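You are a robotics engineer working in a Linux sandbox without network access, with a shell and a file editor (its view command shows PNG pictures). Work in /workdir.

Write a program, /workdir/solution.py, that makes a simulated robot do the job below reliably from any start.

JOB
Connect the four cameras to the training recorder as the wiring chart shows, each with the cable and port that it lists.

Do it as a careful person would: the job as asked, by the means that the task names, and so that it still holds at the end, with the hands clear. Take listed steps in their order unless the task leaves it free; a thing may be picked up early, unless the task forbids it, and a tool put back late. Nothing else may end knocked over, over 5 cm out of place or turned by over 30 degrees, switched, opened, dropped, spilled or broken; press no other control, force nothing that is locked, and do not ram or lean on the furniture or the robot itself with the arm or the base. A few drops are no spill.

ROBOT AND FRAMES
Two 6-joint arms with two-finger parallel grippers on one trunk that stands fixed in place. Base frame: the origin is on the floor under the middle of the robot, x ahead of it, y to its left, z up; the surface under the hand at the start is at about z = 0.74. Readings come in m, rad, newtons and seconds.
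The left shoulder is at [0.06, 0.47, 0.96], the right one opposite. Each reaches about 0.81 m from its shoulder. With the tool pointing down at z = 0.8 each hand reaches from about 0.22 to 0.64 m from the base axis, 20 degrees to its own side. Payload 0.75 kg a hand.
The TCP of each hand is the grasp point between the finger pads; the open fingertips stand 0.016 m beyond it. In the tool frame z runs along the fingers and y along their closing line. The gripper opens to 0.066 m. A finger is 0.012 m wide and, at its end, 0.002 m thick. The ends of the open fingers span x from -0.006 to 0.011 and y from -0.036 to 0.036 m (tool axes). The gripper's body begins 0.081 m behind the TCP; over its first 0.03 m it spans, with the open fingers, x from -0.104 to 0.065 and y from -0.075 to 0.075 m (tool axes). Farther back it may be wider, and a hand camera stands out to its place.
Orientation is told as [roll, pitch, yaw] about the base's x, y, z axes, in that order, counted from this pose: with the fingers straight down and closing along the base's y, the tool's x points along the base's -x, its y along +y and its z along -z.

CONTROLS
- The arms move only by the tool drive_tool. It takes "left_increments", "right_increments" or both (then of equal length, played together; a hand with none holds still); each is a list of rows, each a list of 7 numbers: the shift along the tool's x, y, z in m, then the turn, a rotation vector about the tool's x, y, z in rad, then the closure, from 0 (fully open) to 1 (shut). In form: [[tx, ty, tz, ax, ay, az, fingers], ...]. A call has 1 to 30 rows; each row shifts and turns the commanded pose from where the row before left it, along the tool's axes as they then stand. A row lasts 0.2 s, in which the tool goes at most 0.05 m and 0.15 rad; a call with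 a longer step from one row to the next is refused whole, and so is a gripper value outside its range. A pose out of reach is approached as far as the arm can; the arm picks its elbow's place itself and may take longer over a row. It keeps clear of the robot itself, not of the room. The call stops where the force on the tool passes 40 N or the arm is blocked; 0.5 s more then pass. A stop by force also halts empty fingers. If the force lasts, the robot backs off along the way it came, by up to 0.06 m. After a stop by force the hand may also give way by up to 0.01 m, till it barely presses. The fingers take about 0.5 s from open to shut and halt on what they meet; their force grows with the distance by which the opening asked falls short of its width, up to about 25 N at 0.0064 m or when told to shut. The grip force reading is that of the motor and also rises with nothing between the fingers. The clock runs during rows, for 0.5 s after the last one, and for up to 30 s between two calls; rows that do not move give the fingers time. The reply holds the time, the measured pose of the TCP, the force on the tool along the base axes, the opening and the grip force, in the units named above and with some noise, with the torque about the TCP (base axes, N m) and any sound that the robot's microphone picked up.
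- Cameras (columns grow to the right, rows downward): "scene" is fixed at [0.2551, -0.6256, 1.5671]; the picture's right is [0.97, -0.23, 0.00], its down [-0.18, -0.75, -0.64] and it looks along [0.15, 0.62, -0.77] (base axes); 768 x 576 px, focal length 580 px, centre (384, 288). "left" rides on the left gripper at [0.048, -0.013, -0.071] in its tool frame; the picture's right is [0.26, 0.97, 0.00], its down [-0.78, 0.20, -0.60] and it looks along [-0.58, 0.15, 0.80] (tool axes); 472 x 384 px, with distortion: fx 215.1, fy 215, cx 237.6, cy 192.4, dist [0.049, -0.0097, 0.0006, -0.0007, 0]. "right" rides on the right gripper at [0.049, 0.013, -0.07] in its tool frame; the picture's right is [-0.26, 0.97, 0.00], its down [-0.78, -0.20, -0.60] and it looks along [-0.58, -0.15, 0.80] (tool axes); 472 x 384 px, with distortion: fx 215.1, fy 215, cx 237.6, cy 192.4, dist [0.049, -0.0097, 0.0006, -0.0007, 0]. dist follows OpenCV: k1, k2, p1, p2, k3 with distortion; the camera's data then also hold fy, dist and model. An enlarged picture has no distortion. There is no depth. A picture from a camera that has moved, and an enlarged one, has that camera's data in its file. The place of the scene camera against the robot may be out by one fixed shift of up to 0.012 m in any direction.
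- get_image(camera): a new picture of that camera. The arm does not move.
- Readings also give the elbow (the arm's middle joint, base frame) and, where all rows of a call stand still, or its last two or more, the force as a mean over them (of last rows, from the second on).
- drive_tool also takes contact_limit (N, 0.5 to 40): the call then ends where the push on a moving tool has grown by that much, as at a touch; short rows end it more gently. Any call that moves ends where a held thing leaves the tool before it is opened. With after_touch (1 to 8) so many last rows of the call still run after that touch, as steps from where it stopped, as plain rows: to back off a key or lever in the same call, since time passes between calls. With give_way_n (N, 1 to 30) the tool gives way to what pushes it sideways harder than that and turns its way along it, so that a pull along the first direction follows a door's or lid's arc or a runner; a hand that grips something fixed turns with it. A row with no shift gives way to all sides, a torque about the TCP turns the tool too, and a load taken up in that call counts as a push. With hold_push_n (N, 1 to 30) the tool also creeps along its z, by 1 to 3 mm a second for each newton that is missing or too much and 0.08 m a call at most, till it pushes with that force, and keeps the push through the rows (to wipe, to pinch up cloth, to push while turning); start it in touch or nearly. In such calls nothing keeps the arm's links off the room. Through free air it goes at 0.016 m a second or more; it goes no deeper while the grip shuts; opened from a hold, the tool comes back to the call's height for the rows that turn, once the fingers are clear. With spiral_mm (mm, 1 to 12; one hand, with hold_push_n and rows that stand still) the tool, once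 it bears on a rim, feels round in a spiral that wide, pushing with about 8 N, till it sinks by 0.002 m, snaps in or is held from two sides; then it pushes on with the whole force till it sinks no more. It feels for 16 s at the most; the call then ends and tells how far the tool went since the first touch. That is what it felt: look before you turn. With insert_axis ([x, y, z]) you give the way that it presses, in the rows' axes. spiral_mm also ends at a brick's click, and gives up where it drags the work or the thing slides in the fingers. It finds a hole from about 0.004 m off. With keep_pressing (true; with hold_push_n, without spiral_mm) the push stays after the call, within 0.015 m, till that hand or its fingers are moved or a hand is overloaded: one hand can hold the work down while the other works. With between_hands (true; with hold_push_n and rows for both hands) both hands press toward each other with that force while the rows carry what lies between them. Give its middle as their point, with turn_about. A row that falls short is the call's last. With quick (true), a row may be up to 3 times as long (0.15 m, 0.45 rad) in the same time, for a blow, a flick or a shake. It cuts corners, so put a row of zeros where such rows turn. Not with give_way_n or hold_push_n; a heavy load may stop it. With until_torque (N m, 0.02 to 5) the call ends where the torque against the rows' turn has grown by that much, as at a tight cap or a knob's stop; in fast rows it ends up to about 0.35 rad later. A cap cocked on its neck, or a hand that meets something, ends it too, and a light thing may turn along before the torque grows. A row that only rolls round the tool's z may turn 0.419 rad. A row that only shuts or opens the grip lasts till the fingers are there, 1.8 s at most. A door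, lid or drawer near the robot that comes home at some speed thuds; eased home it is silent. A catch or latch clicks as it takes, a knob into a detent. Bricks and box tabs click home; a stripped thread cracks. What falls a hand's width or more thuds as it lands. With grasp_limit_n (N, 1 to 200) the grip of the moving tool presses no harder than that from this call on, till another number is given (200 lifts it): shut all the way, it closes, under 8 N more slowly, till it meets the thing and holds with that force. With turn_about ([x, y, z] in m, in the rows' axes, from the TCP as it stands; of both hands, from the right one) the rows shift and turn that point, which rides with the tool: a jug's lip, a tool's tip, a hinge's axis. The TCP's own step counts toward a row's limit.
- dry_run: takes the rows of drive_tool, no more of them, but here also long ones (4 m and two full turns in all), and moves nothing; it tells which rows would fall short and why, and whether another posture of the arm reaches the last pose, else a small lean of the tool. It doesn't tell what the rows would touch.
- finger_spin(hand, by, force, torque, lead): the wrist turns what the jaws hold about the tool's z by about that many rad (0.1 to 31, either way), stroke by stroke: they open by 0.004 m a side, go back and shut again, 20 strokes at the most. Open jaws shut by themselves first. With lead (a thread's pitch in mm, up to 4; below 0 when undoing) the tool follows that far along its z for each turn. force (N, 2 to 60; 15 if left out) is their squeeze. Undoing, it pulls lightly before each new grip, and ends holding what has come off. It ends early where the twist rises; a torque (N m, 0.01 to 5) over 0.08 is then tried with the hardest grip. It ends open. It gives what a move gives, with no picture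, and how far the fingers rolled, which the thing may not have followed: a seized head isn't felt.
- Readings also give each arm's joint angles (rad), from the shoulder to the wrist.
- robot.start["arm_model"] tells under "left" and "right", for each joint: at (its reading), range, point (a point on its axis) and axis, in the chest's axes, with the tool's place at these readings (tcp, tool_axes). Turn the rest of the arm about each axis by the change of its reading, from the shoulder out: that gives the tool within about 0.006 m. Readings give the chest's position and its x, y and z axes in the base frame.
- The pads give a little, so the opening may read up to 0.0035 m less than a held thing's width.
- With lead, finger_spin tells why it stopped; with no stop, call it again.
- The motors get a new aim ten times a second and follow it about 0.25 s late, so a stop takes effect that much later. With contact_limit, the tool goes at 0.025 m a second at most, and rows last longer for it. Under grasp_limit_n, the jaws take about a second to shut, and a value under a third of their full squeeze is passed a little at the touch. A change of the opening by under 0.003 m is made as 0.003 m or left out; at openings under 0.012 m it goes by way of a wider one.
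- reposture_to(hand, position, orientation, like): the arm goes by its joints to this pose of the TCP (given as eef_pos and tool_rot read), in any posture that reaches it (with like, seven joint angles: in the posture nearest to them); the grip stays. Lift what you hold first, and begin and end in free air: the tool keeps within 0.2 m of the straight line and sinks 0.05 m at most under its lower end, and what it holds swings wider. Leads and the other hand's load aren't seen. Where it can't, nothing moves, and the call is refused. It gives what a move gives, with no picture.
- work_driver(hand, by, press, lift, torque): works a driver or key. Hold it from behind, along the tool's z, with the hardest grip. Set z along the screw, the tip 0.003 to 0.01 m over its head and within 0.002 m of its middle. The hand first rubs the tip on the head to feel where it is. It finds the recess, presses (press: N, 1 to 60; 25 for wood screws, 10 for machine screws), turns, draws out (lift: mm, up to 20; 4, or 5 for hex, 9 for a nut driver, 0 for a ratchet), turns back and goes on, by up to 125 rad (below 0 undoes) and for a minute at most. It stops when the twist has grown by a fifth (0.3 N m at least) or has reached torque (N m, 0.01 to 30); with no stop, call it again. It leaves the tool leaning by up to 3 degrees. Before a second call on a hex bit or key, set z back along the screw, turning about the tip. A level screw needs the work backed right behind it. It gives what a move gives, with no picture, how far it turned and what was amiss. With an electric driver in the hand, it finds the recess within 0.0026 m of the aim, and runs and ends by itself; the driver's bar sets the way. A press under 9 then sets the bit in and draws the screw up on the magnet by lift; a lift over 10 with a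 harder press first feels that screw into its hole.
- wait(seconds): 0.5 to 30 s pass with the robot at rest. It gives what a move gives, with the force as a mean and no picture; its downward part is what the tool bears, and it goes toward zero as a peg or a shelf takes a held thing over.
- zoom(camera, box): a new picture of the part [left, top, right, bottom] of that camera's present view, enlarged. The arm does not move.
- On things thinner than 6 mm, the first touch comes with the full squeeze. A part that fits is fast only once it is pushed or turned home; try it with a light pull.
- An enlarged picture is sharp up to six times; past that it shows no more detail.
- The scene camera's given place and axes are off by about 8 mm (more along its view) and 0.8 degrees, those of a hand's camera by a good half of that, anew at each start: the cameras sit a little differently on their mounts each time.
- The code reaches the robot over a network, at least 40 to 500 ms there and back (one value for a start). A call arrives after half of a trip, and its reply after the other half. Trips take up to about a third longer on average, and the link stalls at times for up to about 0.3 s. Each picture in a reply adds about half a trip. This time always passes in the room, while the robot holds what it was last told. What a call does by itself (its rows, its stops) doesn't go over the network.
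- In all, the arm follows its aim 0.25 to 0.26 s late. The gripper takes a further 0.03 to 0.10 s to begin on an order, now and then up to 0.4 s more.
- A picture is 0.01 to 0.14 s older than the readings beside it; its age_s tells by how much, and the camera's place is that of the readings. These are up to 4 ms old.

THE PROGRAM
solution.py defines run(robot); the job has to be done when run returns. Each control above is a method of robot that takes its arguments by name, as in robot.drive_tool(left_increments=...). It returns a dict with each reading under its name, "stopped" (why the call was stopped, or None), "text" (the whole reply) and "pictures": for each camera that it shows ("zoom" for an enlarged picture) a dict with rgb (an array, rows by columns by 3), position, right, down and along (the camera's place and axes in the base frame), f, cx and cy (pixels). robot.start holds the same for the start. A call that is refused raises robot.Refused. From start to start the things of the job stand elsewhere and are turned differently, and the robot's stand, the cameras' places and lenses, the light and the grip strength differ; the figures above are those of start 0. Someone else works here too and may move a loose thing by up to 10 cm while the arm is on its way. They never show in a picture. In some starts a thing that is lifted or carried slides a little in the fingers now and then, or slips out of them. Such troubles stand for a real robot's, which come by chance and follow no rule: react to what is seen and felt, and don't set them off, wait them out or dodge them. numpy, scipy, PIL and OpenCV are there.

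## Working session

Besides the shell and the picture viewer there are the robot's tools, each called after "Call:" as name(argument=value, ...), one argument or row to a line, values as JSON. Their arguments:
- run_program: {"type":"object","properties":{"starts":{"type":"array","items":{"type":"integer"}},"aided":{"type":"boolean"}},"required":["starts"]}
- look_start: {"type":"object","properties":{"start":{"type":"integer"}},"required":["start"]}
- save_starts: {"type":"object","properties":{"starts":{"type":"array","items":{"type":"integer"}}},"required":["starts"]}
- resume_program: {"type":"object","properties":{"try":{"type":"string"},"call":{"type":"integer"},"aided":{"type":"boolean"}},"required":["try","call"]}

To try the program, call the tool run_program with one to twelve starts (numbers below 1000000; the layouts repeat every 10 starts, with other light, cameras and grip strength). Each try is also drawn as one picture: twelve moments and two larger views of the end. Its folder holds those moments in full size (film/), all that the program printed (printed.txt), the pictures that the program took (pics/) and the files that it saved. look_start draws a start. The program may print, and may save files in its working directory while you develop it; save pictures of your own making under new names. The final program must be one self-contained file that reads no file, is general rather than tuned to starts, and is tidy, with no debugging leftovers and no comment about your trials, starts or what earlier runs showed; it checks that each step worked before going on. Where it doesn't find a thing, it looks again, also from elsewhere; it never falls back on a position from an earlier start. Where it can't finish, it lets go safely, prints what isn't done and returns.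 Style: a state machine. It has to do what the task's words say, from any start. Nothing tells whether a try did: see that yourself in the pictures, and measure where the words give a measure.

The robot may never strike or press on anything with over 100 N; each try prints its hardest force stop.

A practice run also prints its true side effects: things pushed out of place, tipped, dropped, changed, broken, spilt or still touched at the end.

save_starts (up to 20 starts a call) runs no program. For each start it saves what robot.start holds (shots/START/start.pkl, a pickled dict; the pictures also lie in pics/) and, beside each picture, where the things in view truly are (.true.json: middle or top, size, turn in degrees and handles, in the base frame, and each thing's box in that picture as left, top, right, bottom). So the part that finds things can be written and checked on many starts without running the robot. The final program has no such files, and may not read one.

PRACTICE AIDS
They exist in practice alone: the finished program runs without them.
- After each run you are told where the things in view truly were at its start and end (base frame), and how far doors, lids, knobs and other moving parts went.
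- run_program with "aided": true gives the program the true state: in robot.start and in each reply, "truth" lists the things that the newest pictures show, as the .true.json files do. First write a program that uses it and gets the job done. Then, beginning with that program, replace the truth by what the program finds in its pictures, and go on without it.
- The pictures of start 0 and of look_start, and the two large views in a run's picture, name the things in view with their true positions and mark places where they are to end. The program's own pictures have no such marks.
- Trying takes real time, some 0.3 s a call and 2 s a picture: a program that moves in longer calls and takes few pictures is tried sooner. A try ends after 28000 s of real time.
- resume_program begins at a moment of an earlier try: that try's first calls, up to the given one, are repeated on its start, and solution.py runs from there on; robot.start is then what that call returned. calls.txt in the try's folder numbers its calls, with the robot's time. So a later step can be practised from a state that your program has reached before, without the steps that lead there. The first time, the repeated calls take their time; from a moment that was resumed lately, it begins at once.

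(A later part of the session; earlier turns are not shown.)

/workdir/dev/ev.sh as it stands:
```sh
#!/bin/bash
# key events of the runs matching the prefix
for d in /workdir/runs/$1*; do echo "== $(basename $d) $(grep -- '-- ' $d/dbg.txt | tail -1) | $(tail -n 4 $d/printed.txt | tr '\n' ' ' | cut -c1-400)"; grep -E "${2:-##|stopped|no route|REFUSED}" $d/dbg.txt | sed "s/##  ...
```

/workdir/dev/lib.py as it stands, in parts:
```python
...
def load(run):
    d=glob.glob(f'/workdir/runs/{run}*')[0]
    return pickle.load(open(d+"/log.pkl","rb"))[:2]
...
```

```bash
cd /workdir; dev/ev.sh 029_start15 "##|stopped|no route|REFUSED|reconciled|sockets" 170 | head -70
```

```text
== 029_start15 [383] -- finish t 824 cpu 27 | Not done: the green cable's camera is not connected. Not done: the green cable's recorder port is not connected. Not done: the red cable's camera is not connected. Not done: the red cable's recorder port is not connected. 
[15] reconciled 1 rms 0.17 last [-0. -0. 2.9 1.4 0.3 0. ] [-0. 0.2 0.4 0.8 -0.5 0.4 0. 0. -0. ]
[16] reconciled 3 rms 0.11 last [0. -0. 0.8 0.7 -0.8 -0.3] [-0. 0.2 0.3 1.1 -0.8 0.6 0. 0. -0. ]
[18] reconciled 6 rms 0.26 last [-0. 0. 5.3 0.8 -1.4 -0.7] [0. 0.6 -0.4 2.1 0.3 1.3 -0. 0. -0.1]
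[19] reconciled 10 rms 0.25 last [-0. 0. 2.8 0.4 -1.4 -1.5] [0. 0.9 -0.8 2.6 0.3 1. -0. 0.1 -0. ]
[22] reconciled 11 rms 0.24 last [-0. 0. -2.5 1.7 -0.6 -0.2] [0.1 -0.2 -0.3 -0.6 0.3 -0.4 0. -0. -0. ]
[23] reconciled 13 rms 0.25 last [4.7 1. -3.8 0.9 -0.5 0. ] [0.1 -0.2 -0.6 -1.2 1. -1.1 0. -0. -0. ]
[23] -- measure_sockets t 42 cpu 3
[25] reconciled 14 rms 0.34 last [0. 0. -0. 0.4 -0.4 -0.2] [0.6 0.1 0.3 -3.2 2.5 -2.9 0.1 0.2 -0.1]
[27] reconciled 15 rms 0.41 last [0.4 0.2 -0.4 0. 0.2 -1.4] [-0.2 0.2 -0. -4.1 0.4 -4.6 0.1 0.2 -0.2]
[47] [stopped] stopped in row 7 (right hand): force on tool passed its limit at 57 N (readings are from after stop); commanded pose is now me
[48] [stopped] stopped in row 4 (right hand): force on tool passed its limit at 40 N (readings are from after stop); commanded pose is now me
[49] [stopped] stopped in row 5 (right hand): force on tool passed its limit at 40 N (readings are from after stop); commanded pose is now me
[50] [stopped] stopped in row 4 (right hand): force on tool passed its limit at 40 N (readings are from after stop); commanded pose is now me
[51] [stopped] stopped in row 5 (right hand): force on tool passed its limit at 40 N (readings are from after stop); commanded pose is now me
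[52] [stopped] stopped in row 4 (right hand): force on tool passed its limit at 40 N (readings are from after stop); commanded pose is now me
[53] [stopped] stopped in row 5 (right hand): force on tool passed its limit at 40 N (readings are from after stop); commanded pose is now me
[54] [stopped] stopped in row 4 (right hand): force on tool passed its limit at 40 N (readings are from after stop); commanded pose is now me
[55] [stopped] stopped in row 4 (right hand): force on tool passed its limit at 40 N (readings are from after stop); commanded pose is now me
[56] [stopped] stopped in row 5 (right hand): force on tool passed its limit at 40 N (readings are from after stop); commanded pose is now me
[57] [stopped] stopped in row 5 (right hand): force on tool passed its limit at 40 N (readings are from after stop); commanded pose is now me
[58] [stopped] stopped in row 5 (right hand): force on tool passed its limit at 40 N (readings are from after stop); commanded pose is now me
[59] [stopped] stopped in row 5 (right hand): force on tool passed its limit at 40 N (readings are from after stop); commanded pose is now me
[60] [stopped] stopped in row 5 (right hand): force on tool passed its limit at 40 N (readings are from after stop); commanded pose is now me
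[61] [stopped] stopped in row 5 (right hand): force on tool passed its limit at 40 N (readings are from after stop); commanded pose is now me
[62] [stopped] stopped in row 4 (right hand): force on tool passed its limit at 40 N (readings are from after stop); commanded pose is now me
[64] reconciled 16 rms 0.44 last [-0.1 0. -0. 0.1 -0.3 -0.3] [-0.4 0.6 -1. 3.7 0.7 1.1 -0.1 0.1 -0. ]
[66] reconciled 17 rms 0.44 last [-0.2 0.1 0.2 -0. -0.1 -0.4] [-0.4 0.4 -0.6 3.6 1.1 1.5 -0.1 0.2 -0.1]
[69] [stopped] stopped in row 5 (left hand): force on tool passed its limit at 55 N (readings are from after stop); commanded pose is now mea
[73] reconciled 18 rms 0.45 last [-0.1 -0. -0.1 -0. -0.4 -0.2] [-0.5 0.6 -0.8 3.6 1.1 1.5 -0.1 0.3 -0.1]
[97] sockets [("purple camera", '[516.8 -376.3 772. ] ypr [-0.5 0. 0. ]'), ("purple cable's port", '[509.5 16.5 772. ] ypr [-0.3 0. 0. ]'), ("orange cable's camera", '[52
[99] [stopped] stopped in row 5 (right hand): force on tool passed its limit at 40 N (readings are from after stop); commanded pose is now me
[101] no route [376.4 195.1 996.4] ypr [-169.4 66.6 -160.4] [259.1 432.8 949.6] ypr [180. 44. 180.]
[104] reconciled 12 rms 0.5 last [-0. 0. -0.5 0.4 -0.1 -0.5] [-0.4 0.1 0.2 -4. 0.4 -4.8 0.1 0.2 -0.2]
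[105] reconciled 14 rms 0.46 last [0. 0. -1.8 0.5 -0.6 0.1] [-0.4 0.2 0.1 -4. 0.4 -4.8 0.1 0.2 -0.2]
[105] no route [315.3 -214.1 966.2] ypr [177. 44.7 176.4] [257.9 -433.8 950.2] ypr [180. 44. 180.]
[107] -- measure_sockets t 232 cpu 6
[110] reconciled 15 rms 0.46 last [-0. 0. 0.3 0.1 -0.2 -0.2] [-0.2 0.4 -0.1 -4. 0.4 -5. 0.1 0.2 -0.2]
[112] reconciled 16 rms 0.45 last [0.2 -0.1 0.4 0.2 -0.1 -0.1] [-0.2 0.3 -0.1 -4.1 0.4 -4.9 0.1 0.2 -0.2]
[114] reconciled 17 rms 0.48 last [-0. -0. 1. -0.1 -0.9 -0.2] [-0.1 0.6 -0.4 -4. 0.5 -5. 0. 0.3 -0.2]
[116] reconciled 19 rms 0.5 last [0.4 -0.5 0.4 0.1 -0.8 0. ] [-0.2 0.7 -0.6 -4.1 0.5 -5.1 -0.1 0.5 -0.2]
[118] reconciled 22 rms 0.51 last [-0.6 0.6 0.4 -0.1 -0.6 -0.2] [-0.3 0.7 -0.6 -3.9 0.6 -5.7 -0.4 0.6 -0.2]
[131] sockets [("purple camera", '[518.9 -373.6 772. ] ypr [-0.2 0. 0. ]'), ("purple cable's port", '[525.5 14.3 772. ] ypr [-0.7 0. 0. ]'), ("orange cable's camera", '[5
[143] pick orange port left (25, 0, 0) relay0 [0.461 0.072] -96 -38.9
[144] let go
[157] pick green camera right (25, 0, 0) relay0 [0.451 -0.036] 88 -38.7
[169] lay down [310. 100. 745.5] ypr [90. 0. 0.]
[171] let go
[180] pick green camera left (25, -15, 0) direct [0.31 0.086] 108 -57.2
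[181] let go
[195] pick green camera left (25, -15, 0) direct [0.312 0.088] 108 -53.4
[196] let go
[210] pick green camera left (25, -15, 0) direct [0.313 0.088] 108 -49.5
[211] let go
[222] pick green camera left (25, -15, 0) direct [0.449 0.05 ] 52 -71.8
[223] let go
[237] tug green camera left 1 (8, 0, 0) [0.312 0.088] [321.8 58.2 745.5] ypr [108. 0. 0.] -48.9
[238] let go
[255] tug green camera left 3 (8, 0, 0) [0.312 0.088] [327.7 39.1 745.5] ypr [108. 0. 0.] -48.4
[256] let go
[257] no route [534.4 72.6 1117.2] ypr [-55.7 -26. -122.2] [322.7 97.3 1078.2] ypr [179.8 -3. -175.9]
[257] no route [534.4 72.6 1117.2] ypr [-55.7 -26. -122.2] [322.7 33. 1020.2] ypr [178.4 -2.5 -147.6]
[257] no route [534.4 72.6 1117.2] ypr [-55.7 -26. -122.2] [322.7 327.3 1078.2] ypr [179.8 -3. -175.9]
[257] no route [534.4 72.6 1117.2] ypr [-55.7 -26. -122.2] [322.7 537.3 1078.2] ypr [179.8 -3. -175.9]
[257] no route [534.4 72.6 1117.2] ypr [-55.7 -26. -122.2] [270. 400. 1080.] ypr [180. 0. 180.]
[264] tug green camera left 5 (8, 0, 0) [0.312 0.088] [333.5 19.4 745.5] ypr [108. 0. 0.] -47.9
[264] no route [533.7 72.1 1116.6] ypr [-55.8 -26. -122.2] [336.8 9.1 808.2] ypr [-72. 8. 180.]
[264] let go
[265] no route [521.2 60. 1115.6] ypr [-57.1 -25.3 -120.7] [322.7 97.3 1078.2] ypr [179.8 -3. -175.9]
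[265] no route [521.2 60. 1115.6] ypr [-57.1 -25.3 -120.7] [322.7 33. 1020.2] ypr [178.4 -2.5 -147.6]
```

```bash
cd /workdir && cat > dev/jl.py <<'E'
import pickle,glob,sys,numpy as np
np.set_printoptions(precision=2,suppress=True,linewidth=200)
d=glob.glob(f'/workdir/runs/{sys.argv[1]}*')[0]; log=pickle.load(open(d+'/log.pkl','rb'))[1]
base=int(sys.argv[4]) if len(sys.argv)>4 else 0
for i in range(int(sys.argv[2]),int(sys.argv[3])+1):
    e=log[i-1-base]
    if e[0]!='drive_tool': print(i,e[0]); continue
    s=next(iter(e[2]))[:-11]; r=e[3]
    print(i,s[0],len(e[2][s+'_increments']),round(r['time_s']),(np.array(r[s+'_eef_pos'])*1e3).round().astype(int),np.degrees(r[s+'_tool_rot']).round().astype(int),np.array(r[s+'_joint angles'])[[0,1,3,4,5,6]],np.round(r[s+'_ft_force']).astype(int),'STOP' if r['stopped'] else '')
E
python3 dev/jl.py 029_start15 24 50; grep -E "near|far" runs/029_start15/dbg.txt | head -22 | cut -c1-150
```

```text
24 r 8 46 [ 460 -377  835] [  2 -33 -17] [ 0.39  0.24  2.23 -1.07  0.38  1.64] [-11  -3   3] 
25 zoom
26 r 16 51 [ 472 -410  833] [  5 -41   6] [ 0.1   0.23  2.35  2.62  0.18 -2.62] [2 1 6] 
27 zoom
28 r 11 54 [ 469 -384  853] [  7 -38   2] [ 0.2   0.17  2.32  2.49  0.03 -2.37] [-5 -4  1] 
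29 r 10 55 [ 470 -385  853] [  6 -39   3] [ 0.2   0.17  2.32  2.55  0.03 -2.44] [-3 -1  0] 
30 r 12 56 [ 472 -386  855] [  6 -39   3] [ 0.19  0.17  2.31  2.52  0.04 -2.42] [-2  0  1] 
31 r 8 58 [ 508 -410  840] [  4 -55  30] [-0.11  0.38  2.25  2.03  0.64 -2.52] [ 3 -2  4] 
32 r 18 63 [ 510 -424  888] [-12 -51  58] [-0.18  0.27  2.13  1.47  0.68 -2.29] [-7  0  4] 
33 r 20 68 [ 466 -427  897] [ -3 -53  38] [-0.17  0.11  2.36  1.68  0.6  -2.28] [-3  0  4] 
34 r 28 73 [ 397 -320  934] [  7 -51  16] [ 0.41 -0.21  2.54  2.85  0.07 -2.77] [10  3 -3] 
35 r 14 74 [ 397 -321  934] [  6 -51  17] [ 0.4  -0.21  2.54  2.82  0.07 -2.75] [10  5 -4] 
36 r 16 75 [ 398 -325  934] [  6 -51  18] [ 0.38 -0.21  2.54  2.67  0.08 -2.62] [12  5 -3] 
37 r 15 80 [ 434 -320  956] [ -3 -44  67] [ 0.08  0.    2.14  0.97  0.81 -1.71] [13 -1 -1] 
38 r 17 82 [ 579 -463 1074] [-23 -45 126] [-0.26  0.87  0.37  0.92  2.05 -1.91] [-20   6  -5] 
39 r 30 83 [ 580 -464 1076] [-23 -44 127] [-0.26  0.92  0.26  0.94  2.08 -1.87] [-9  3 -1] 
40 r 30 84 [ 580 -464 1076] [-23 -44 127] [-0.26  0.93  0.25  0.95  2.09 -1.87] [-7  2  0] 
41 r 5 86 [ 570 -473 1009] [-19 -48 114] [-0.3   0.67  0.98  0.85  1.74 -2.1 ] [17 -6  3] 
42 r 30 88 [ 592 -451 1051] [-23 -44 127] [-0.23  0.97  0.25  0.93  2.05 -1.9 ] [-10   3   0] 
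43 r 10 90 [ 522 -466  920] [-18 -54  96] [-0.36  0.49  1.66  1.02  1.31 -2.33] [-7  1  3] 
44 r 30 92 [ 619 -432  991] [-28 -51 130] [-0.22  1.08  0.31  1.01  1.92 -1.96] [-17   4   0] 
45 r 7 95 [ 631 -396  894] [-25 -52 122] [-0.16  1.02  0.75  0.96  1.6  -2.16] [-27  -2   6] 
46 r 30 96 [ 643 -394  900] [-27 -51 127] [-0.15  1.21  0.35  0.97  1.76 -2.04] [-25  -3   0] 
47 r 7 98 [ 624 -380  852] [-20 -54 112] [-0.14  1.    0.95  0.99  1.45 -2.18] [24 -5  1] STOP
48 r 24 100 [ 625 -382  852] [-20 -54 110] [-0.14  0.98  0.99  1.    1.41 -2.18] [-6  2 -1] STOP
49 r 20 101 [ 625 -383  852] [-19 -54 107] [-0.14  0.96  1.02  1.    1.38 -2.17] [-4  1 -2] STOP
50 r 29 103 [ 626 -385  851] [-17 -54 104] [-0.14  0.94  1.05  1.    1.35 -2.15] [-4  1  0] STOP
[15] far 0.3 ["the red cable's camera"]
[16] far 0.3 ["the red cable's camera", "the green cable's camera"]
[18] far 0.04 ["the green cable's camera", "the green cable's recorder port", "the purple cable's recorder port"]
[19] far 0.04 ["the green cable's recorder port", "the purple cable's recorder port", "the orange cable's recorder port", "the red cable's recorder po
[22] far -0.3 ["the orange cable's camera"]
[23] far -0.3 ["the purple cable's camera", "the orange cable's camera"]
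[25] near right [("the purple cable's camera", '[ 518.2 -372.6  777.4] ypr [-4.8 -1.3  4.3]')]
[27] near right [("the purple cable's camera", '[ 519.9 -361.6  778.7] ypr [-2.2 -0.9  2.8]')]
[28]    [text] right hand out of reach, approached as far as the arm can: row 4 (row 4: the arm can't take that pose from this posture; short by 0.009
[29]    [text] right hand out of reach, approached as far as the arm can: row 1 (row 1: the arm can't take that pose from this posture; short by 0.034
[30]    [text] right hand out of reach, approached as far as the arm can: row 1 (row 1: the arm can't take that pose from this posture; short by 0.019
[34]    [text] right hand out of reach, approached as far as the arm can: row 18 (row 18: joint 4 at its end (1 is at the shoulder); short by 0.03 m a
[35]    [text] right hand out of reach, approached as far as the arm can: row 1 (row 1: the arm can't take that pose from this posture; short by 0.04 
[36]    [text] right hand out of reach, approached as far as the arm can: row 1 (row 1: the arm can't take that pose from this posture; short by 0.04 
[38]    [text] right hand out of reach, approached as far as the arm can: row 7 (row 7: the arm is stretched; short by 0.016 m and 0.052 rad)
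[39]    [text] right hand out of reach, approached as far as the arm can: row 1 (row 1: the arm is stretched; short by 0.036 m and 0.122 rad)
[40]    [text] right hand out of reach, approached as far as the arm can: row 1 (row 1: the arm is stretched; short by 0.04 m and 0.122 rad)
[42]    [text] right hand out of reach, approached as far as the arm can: row 2 (row 2: the arm is stretched; short by 0.017 m and 0.07 rad)
[44]    [text] right hand out of reach, approached as far as the arm can: row 4 (row 4: the arm is stretched; short by 0.018 m and 0.07 rad)
[46]    [text] right hand out of reach, approached as far as the arm can: row 1 (row 1: joint 2 at its end (1 is at the shoulder); short by 0.01 m and
[64] near left [("the red cable's camera", '[516.  365.8 769. ] ypr [-2.2 -0.   0.6]')]
[66] near left [("the red cable's camera", '[517.1 371.7 772.1] ypr [-0.9 -0.1  0.4]')]
```

View /workdir/runs/029_start15/film.png

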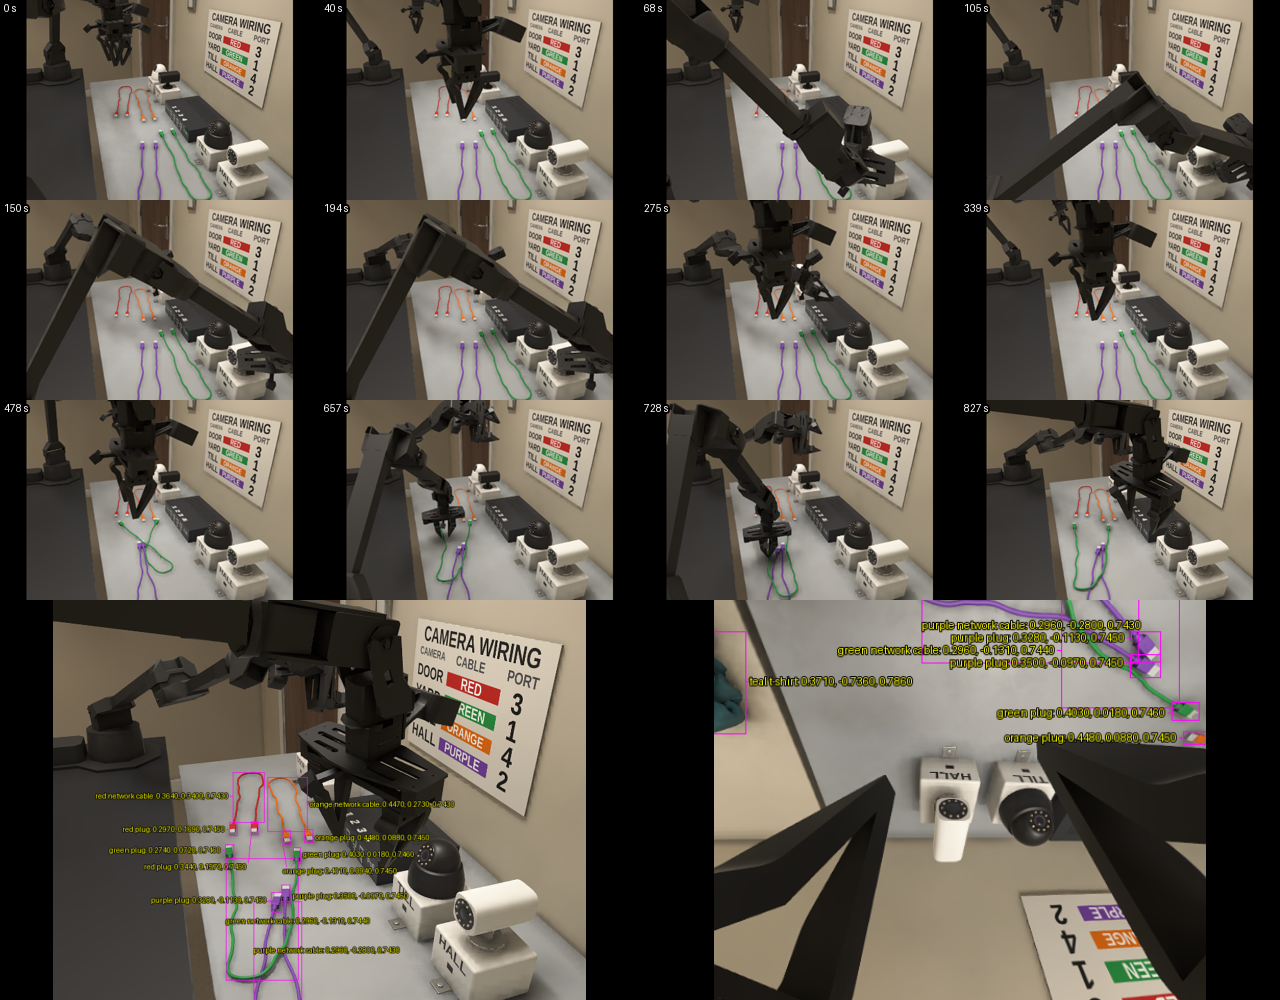

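```bash
cd /workdir && grep -E "^\[(28|29|34|47)\] " runs/029_start15/dbg.txt | cut -c1-260; sed -n '29,30p' runs/029_start15/calls.txt | cut -c1-600; python3 - <<'E'
import pickle
log=pickle.load(open('/workdir/runs/029_start15/log.pkl','rb'))[1]
print({k:v for k,v in log[27][3].items() if not k.startswith('left') and k!='pictures'})
E
grep -h "\[text\]" runs/029_start0/dbg.txt runs/028*/dbg.txt | grep -v "heard\|sound" | cut -c1-200 | head -8; grep -n "short\|reach" dev/explib.py dev/e*.py | head -5
```

```text
[28]    [text] right hand out of reach, approached as far as the arm can: row 4 (row 4: the arm can't take that pose from this posture; short by 0.009 m and 0.017 rad)
[29]    [text] right hand out of reach, approached as far as the arm can: row 1 (row 1: the arm can't take that pose from this posture; short by 0.034 m and 0.122 rad)
[34]    [text] right hand out of reach, approached as far as the arm can: row 18 (row 18: joint 4 at its end (1 is at the shoulder); short by 0.03 m and 0.087 rad)
[47]    [stopped] stopped in row 7 (right hand): the force on the tool passed its limit at 57 N (the readings are from after the stop); the commanded pose is now the me
29 54.7 s drive_tool
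30 55.7 s drive_tool
{'stopped': None, 'time_s': 53.5, 'right_eef_pos': [0.4686, -0.3844, 0.8526], 'right_tool_rot': [0.117, -0.67, 0.037], 'right_ft_force': [-4.7, -3.8, 0.8], 'right_moment': [0.1, -0.13, 0.14], 'right_width': 0.066, 'right_grip_force': 0.1, 'right_joint angles': [0.199, 0.169, 0.0, 2.316, 2.494, 0.028, -2.368], 'right_elbow': [0.1668, -0.448, 1.246], 'right hand out of reach, approached as far as the arm can': "row 4 (row 4: the arm can't take that pose from this posture; short by 0.009 m and 0.017 rad)", "right joints allow a turn about the tool's z of": [5.934, -0.698], 'chest position': [-0.0, 0.0001, 0.9599], 'chest axes': [[1.0, 0.0, 0.0], [0.0, 1.0, 0.0], [0.0, 0.0, 1.0]]}
[32]    [text] right hand out of reach, approached as far as the arm can: row 7 (row 7: the arm can't take that pose from this posture; short by 0.026 m and 0.07 rad)
[33]    [text] right hand out of reach, approached as far as the arm can: row 1 (row 1: the arm can't take that pose from this posture; short by 0.032 m and 0.122 rad)
[80]    [text] right hand out of reach, approached as far as the arm can: row 1 (row 1: joint 5 at its end (1 is at the shoulder); short by 0.01 m and 0.035 rad)
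[81]    [text] right hand out of reach, approached as far as the arm can: row 1 (row 1: joint 5 at its end (1 is at the shoulder); short by 0.042 m and 0.087 rad)
[86]    [text] right hand out of reach, approached as far as the arm can: row 1 (row 1: joint 5 at its end (1 is at the shoulder); short by 0.04 m and 0.122 rad)
[87]    [text] right hand out of reach, approached as far as the arm can: row 1 (row 1: joint 5 at its end (1 is at the shoulder); short by 0.045 m and 0.105 rad)
[96]    [text] right hand out of reach, approached as far as the arm can: row 1 (row 1: joint 5 at its end (1 is at the shoulder); short by 0.033 m and 0.122 rad)
[97]    [text] right hand out of reach, approached as far as the arm can: row 1 (row 1: joint 5 at its end (1 is at the shoulder); short by 0.043 m and 0.052 rad)
dev/e17.py:5:    for gap, aside, reach in ((28, 6, 14), (17, 5, 8), (9, 4, 4)):
dev/e20.py:8:    for gap, aside, reach in ((26, 6, 14), (11, 4, 8)):
dev/e5.py:20:def sock(h,guess,framed,name,hidden=None,v=None,reaches=(14,10,7,5,3,2),search=0):
dev/e5.py:28:    f=fit_edges(v,socket_model(framed,hid),guess,[.005]*3+[.03]*3,reaches)
```

```bash
cd /workdir && dev/ev.sh 029_start0 "##|stopped|no route|REFUSED|sockets" 130 | head -70; grep reconciled runs/029_start0/dbg.txt | sed 's/  */ /g' | tail -n 4
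```

```text
== 029_start0 [691] -- finish t 1119 cpu 53 | Not done: the purple cable's recorder port is not connected. Not done: the orange cable's camera is not connected. Not done: the green cable's camera is not connected. Not done: the green cable's recorder port is not connected. 
[27] -- measure_sockets t 42 cpu 4
[78] sockets [("purple camera", '[463.7 -409.2 772. ] ypr [-0.9 0. 0. ]'), ("purple cable's port", '[455.6 -26. 772. ] ypr [-0.8 0
[84] no route [317.4 209.4 955.4] ypr [-179.9 44.9 -179.3] [259.1 432.8 949.9] ypr [180. 44. 180.]
[86] no route [435.4 -600.6 1179.8] ypr [-130.4 3.1 173.1] [258.2 -434. 951.5] ypr [180. 44. 180.]
[90] -- measure_sockets t 207 cpu 7
[90] sockets [("purple camera", '[460.7 -409.5 772. ] ypr [-0.9 0. 0. ]'), ("purple cable's port", '[455.4 -26.3 772. ] ypr [-0.8 
[95] pick green port right (32, 0, 0) direct [0.386 -0.046] 84 -33.8
[96] let go
[106] pick red camera left (25, 0, 0) direct [0.241 0.144] -108 -20.7
[132] not home [1.7 0.2 -7.4]
[137] give up
[137] lay down [330. 100. 745.5] ypr [-90. 0. 0.]
[139] let go
[147] pick red camera left (25, 0, 0) direct [0.33 0.102] -84 -55.0
[171] home red camera [10.9 0.1 -0.1] face 0.3
[177] pick red port left (25, 0, 0) relay0 [0.263 0.207] -92 -49.3
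[188] lay down [310. 0. 745.5] ypr [-45. 0. 0.]
[190] let go
[199] pick red port right (17, 0, 0) direct [0.307 -0.004] -56 -58.1
[200] let go
[214] pick red port right (17, 0, 0) direct [0.307 -0.003] -52 -54.1
[215] let go
[221] pick red port right (17, 0, 0) direct [0.309 -0.003] -52 -50.3
[234] lay down [350. 0. 745.5] ypr [-30. 0. 0.]
[235] let go
[244] pick red port right (17, 0, 0) direct [0.341 -0.013] -48 -61.9
[257] lay down [410. 0. 745.5] ypr [-15. 0. 0.]
[258] let go
[266] pick red port right (25, 0, 0) direct [0.405 -0.022] -36 -69.6
[279] lay down [430. 20. 745.5] ypr [0. 0. 0.]
[280] let go
[288] pick red port right (25, 15, 0) direct [0.423 -0.003] -32 -66.5
[301] lay down [430. -20. 745.5] ypr [-15. 0. 0.]
[302] let go
[310] pick red port right (25, 0, 0) direct [0.415 -0.037] -36 -66.9
[323] lay down [430. -20. 745.5] ypr [-15. 0. 0.]
[324] let go
[332] pick red port right (25, 0, 0) direct [0.419 -0.038] -36 -63.3
[345] lay down [430. -20. 745.5] ypr [-15. 0. 0.]
[346] let go
[354] pick red port right (25, 0, 0) direct [0.419 -0.038] -40 -59.3
[367] lay down [430. -20. 745.5] ypr [-15. 0. 0.]
[368] let go
[376] pick red port right (25, 0, 0) direct [0.42 -0.039] -36 -55.5
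[389] lay down [430. -20. 745.5] ypr [-15. 0. 0.]
[391] let go
[399] pick red port right (25, 0, 0) direct [0.428 -0.035] -36 -52.2
[412] lay down [430. -20. 745.5] ypr [-15. 0. 0.]
[414] let go
[422] pick red port right (25, 0, 0) direct [0.427 -0.032] -36 -48.1
[424] tug red port right 1 (8, 0, 0) [0.429 -0.027] [403.3 -8.3 745.5] ypr [-40. 0. 0.] -44.9
[433] let go
[441] pick red port right (25, 0, 0) direct [0.427 -0.032] -36 -48.1
[454] lay down [430. -20. 745.5] ypr [-15. 0. 0.]
[455] let go
[463] pick red port right (25, 0, 0) direct [0.423 -0.04 ] -36 -43.8
[476] lay down [430. -20. 745.5] ypr [-15. 0. 0.]
[478] let go
[487] tug red port left 3 (8, 0, 0) [0.418 -0.033] [375.8 -2.7 745.5] ypr [-32. 0. 0.] -39.4
[496] lay down [370. 0. 745.5] ypr [-30. 0. 0.]
[498] let go
[507] pick red port right (17, 0, 0) direct [0.361 -0.006] -44 -60.1
[520] lay down [410. 0. 745.5] ypr [-15. 0. 0.]
[521] let go
[529] pick red port right (25, 0, 0) direct [0.403 -0.021] -36 -37.5
[542] lay down [430. -20. 745.5] ypr [-15. 0. 0.]
[543] let go
[551] pick red port right (25, 0, 0) direct [0.418 -0.037] -36 -35.1
[564] lay down [430. -20. 745.5] ypr [-15. 0. 0.]
[641] reconciled 34 rms 0.31 last [ 0. 0. 0. -0.5 -0.3 -0.2] [ 0.6 0. -0.1 -0.6 1.4 -2.2 -0.1 0.5 -0.1]
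[643] reconciled 35 rms 0.31 last [-0.3 0.2 0. -0.5 -0.1 0.2] [ 0.5 0.1 -0.3 -0.7 1.5 -2.3 -0.1 0.5 -0.1]
[676] reconciled 36 rms 0.31 last [-0.1 0.1 -0.1 -0.5 -0.6 -0.2] [ 0.5 0.1 -0.2 -0.7 1.5 -2.4 -0.2 0.5 -0.1]
[678] reconciled 37 rms 0.31 last [-0. 0.1 0. -0.4 0.2 0.1] [ 0.5 0.1 -0.3 -0.8 1.5 -2.4 -0.2 0.5 -0.1]
```

```bash
cd /workdir && awk -F'[][]' '$2>=106 && $2<=172 || $2>=221 && $2<=258' runs/029_start0/dbg.txt | grep -vE "^\S+ -- |survey" | sed "s/## //; s/  */ /g; s/the //g; s/ cable's//; s/recorder //; s/'//g" | cut -c1-170 | head -75
```

```text
[106] pick red camera left (25, 0, 0) direct [0.241 0.144] -108 -20.7
[108] grasp red camera (25, 0, 0) True [287.4 118.2 745.5] ypr [-108. 0. 0.]
[110] lying 0.94 1 125 0.93 [287.6 116.9 745.3] ypr [-108.1 0. -0.5]
[110] opening 0.025849999999999998 0 0.0
[112] lying 0.94 1 165 0.98 [287.8 116.8 745.5] ypr [-108.1 0.4 -0.5]
[116] down [-1. 0.5 -0.5 -6.2 -4.4 4.6]
[117] width 0.0129
[119] held 145 0.83 [-1. -0. -0.5] ypr [ 0. 0.9 -0.5] w 0.0129
[122] held 103 0.97 [-1.2 -0.2 -0.4] ypr [-0.6 0.7 -0.5] w 0.0129
[122] socket 0.97 58 1.0 [462. 325.5 771.5] ypr [-0.8 0.2 0. ] tip [-27.3 -7.4 -1.7]
[122] reconciled 30 rms 0.3 last [-0. -0. -0.4 0. 0.2 -0.1] [ 0.4 0.5 -0.5 0.4 1.9 1. 0.2 0.6 -0. ]
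[124] socket 0.95 50 1.0 [462.2 325.6 771.5] ypr [-0.7 0.2 -0.1] tip [-10.4 -5.1 -3.5]
[124] reconciled 31 rms 0.31 last [ 0.2 -0. -0.4 -0.1 0.1 -0. ] [ 0.5 0.4 -0.5 0.4 1.9 1. 0.2 0.5 -0. ]
[130] enter [-3.7 -0.1 4.7] [-0.7 0.1 2.5] [-0.8 0. 2.1] [ 0.2 1.2 -1.2] [ 0.8 0.4 -3.8] [ 1.2 -0.3 -6.2]
[131] shove 5 [ 1.8 0.3 -7.5] [0. 0.4 0.4] [-21.5, 4.6, 10.3]
[132] not home [ 1.7 0.2 -7.4]
[137] held 113 0.9 [-2.2 -0.1 3.4] ypr [ -0.9 -14.1 -0.5] w 0.0129
[137] give up
[137] lay down [330. 100. 745.5] ypr [-90. 0. 0.]
[139] let go
[147] pick red camera left (25, 0, 0) direct [0.33 0.102] -84 -55.0
[149] grasp red camera (25, 0, 0) True [331.2 102.3 745.5] ypr [-84. 0. 0.]
[151] lying 0.94 1 129 0.98 [331.7 101.7 745.5] ypr [-84.1 -0.1 -0.7]
[151] opening 0.025849999999999998 0 0.0
[153] lying 0.95 1 166 1.0 [331.8 101.6 745.7] ypr [-84.2 0.3 -0.7]
[155] down [ 0. -0.4 -0.5 2. 4.8 2.6]
[156] width 0.0129
[158] held 159 0.91 [-1.1 -0. 0.1] ypr [-0.2 0.6 -0.6] w 0.0129
[161] held 103 0.99 [-1.4 -0.2 0.2] ypr [-0.6 0.5 -0.5] w 0.0129
[161] socket 0.96 59 1.0 [462. 325.6 771.5] ypr [-0.7 0.2 -0. ] tip [-27.2 -7.9 -3.1]
[161] reconciled 32 rms 0.32 last [ 0.1 -0.1 -0.4 -0. 0.1 -0.1] [ 0.5 0.4 -0.4 0.5 1.9 1. 0.2 0.5 -0. ]
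[163] socket 0.96 49 1.0 [461.7 325.9 771.7] ypr [-0.6 0.1 0. ] tip [-10.7 -4.5 -3.5]
[163] reconciled 33 rms 0.31 last [-0. 0.1 -0.2 0. 0.1 -0. ] [ 0.5 0.4 -0.4 0.5 1.9 1. 0.2 0.4 -0. ]
[167] enter [-3.4 0.3 3.8] [-0.8 0.1 2.4] [-0.5 0.6 2.4] [ 3.3 -0.1 0. ]
[168] shove 5 [ 6.5 -0.1 -0.1] [-0. 0.2 0.5] [-10.1, 0.2, 3.3]
[169] shove 6 [ 8.4 0.4 -0.2] [-0. 0.3 0.4] [-15.9, 5.5, 6.2]
[170] [text] heard: snap
[170] shove 7 [10.7 0.1 -0.1] [0. 0.5 0.1] [-17.5, 4.2, 3.6]
[171] home red camera [10.9 0.1 -0.1] face 0.3
[221] pick red port right (17, 0, 0) direct [ 0.309 -0.003] -52 -50.3
[223] grasp red port (25, 15, 0) True [309.8 2. 745.5] ypr [-56. 0. 0.]
[225] lying 0.94 1 152 1.0 [311.4 1.6 745.2] ypr [-54.1 -0.6 -0.2]
[225] opening 0.029018067022990875 0 0.0
[227] lying 0.94 1 209 1.0 [311.6 2. 745.6] ypr [-54.1 -0.2 -0.2]
[231] down [ 12.7 -2.4 -7. -18.3 -0. -23.7]
[232] width 0.0132
[234] held 16 0.09 [-2.2 0.7 0.5] ypr [1.5 1.7 1.1] w 0.0132
[234] held 83 0.44 [-8.6 -0.7 1.3] ypr [-4.5 0.5 -1. ] w 0.0132
[234] lay down [350. 0. 745.5] ypr [-30. 0. 0.]
[235] let go
[244] pick red port right (17, 0, 0) direct [ 0.341 -0.013] -48 -61.9
[246] grasp red port (17, 0, 0) True [343.8 -8.5 745.5] ypr [-48. 0. 0.]
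[248] lying 0.93 1 166 0.98 [344.3 -8.1 745.6] ypr [-49.3 0. 0.1]
[248] opening 0.025849999999999998 0 0.0
[250] lying 0.92 1 215 0.98 [344.5 -8.3 745.7] ypr [-49.2 -0.1 0.3]
[254] down [ 12. -1.7 -5.2 -21.7 12.4 -20.1]
[255] width 0.0129
[257] held 59 0.32 [-4.7 0.7 2.1] ypr [ 3.1 -2.6 1.2] w 0.0129
[257] held 87 0.51 [-8.6 -0.3 -0.1] ypr [-1.1 10.1 -2.6] w 0.0129
[257] lay down [410. 0. 745.5] ypr [-15. 0. 0.]
[258] let go
```

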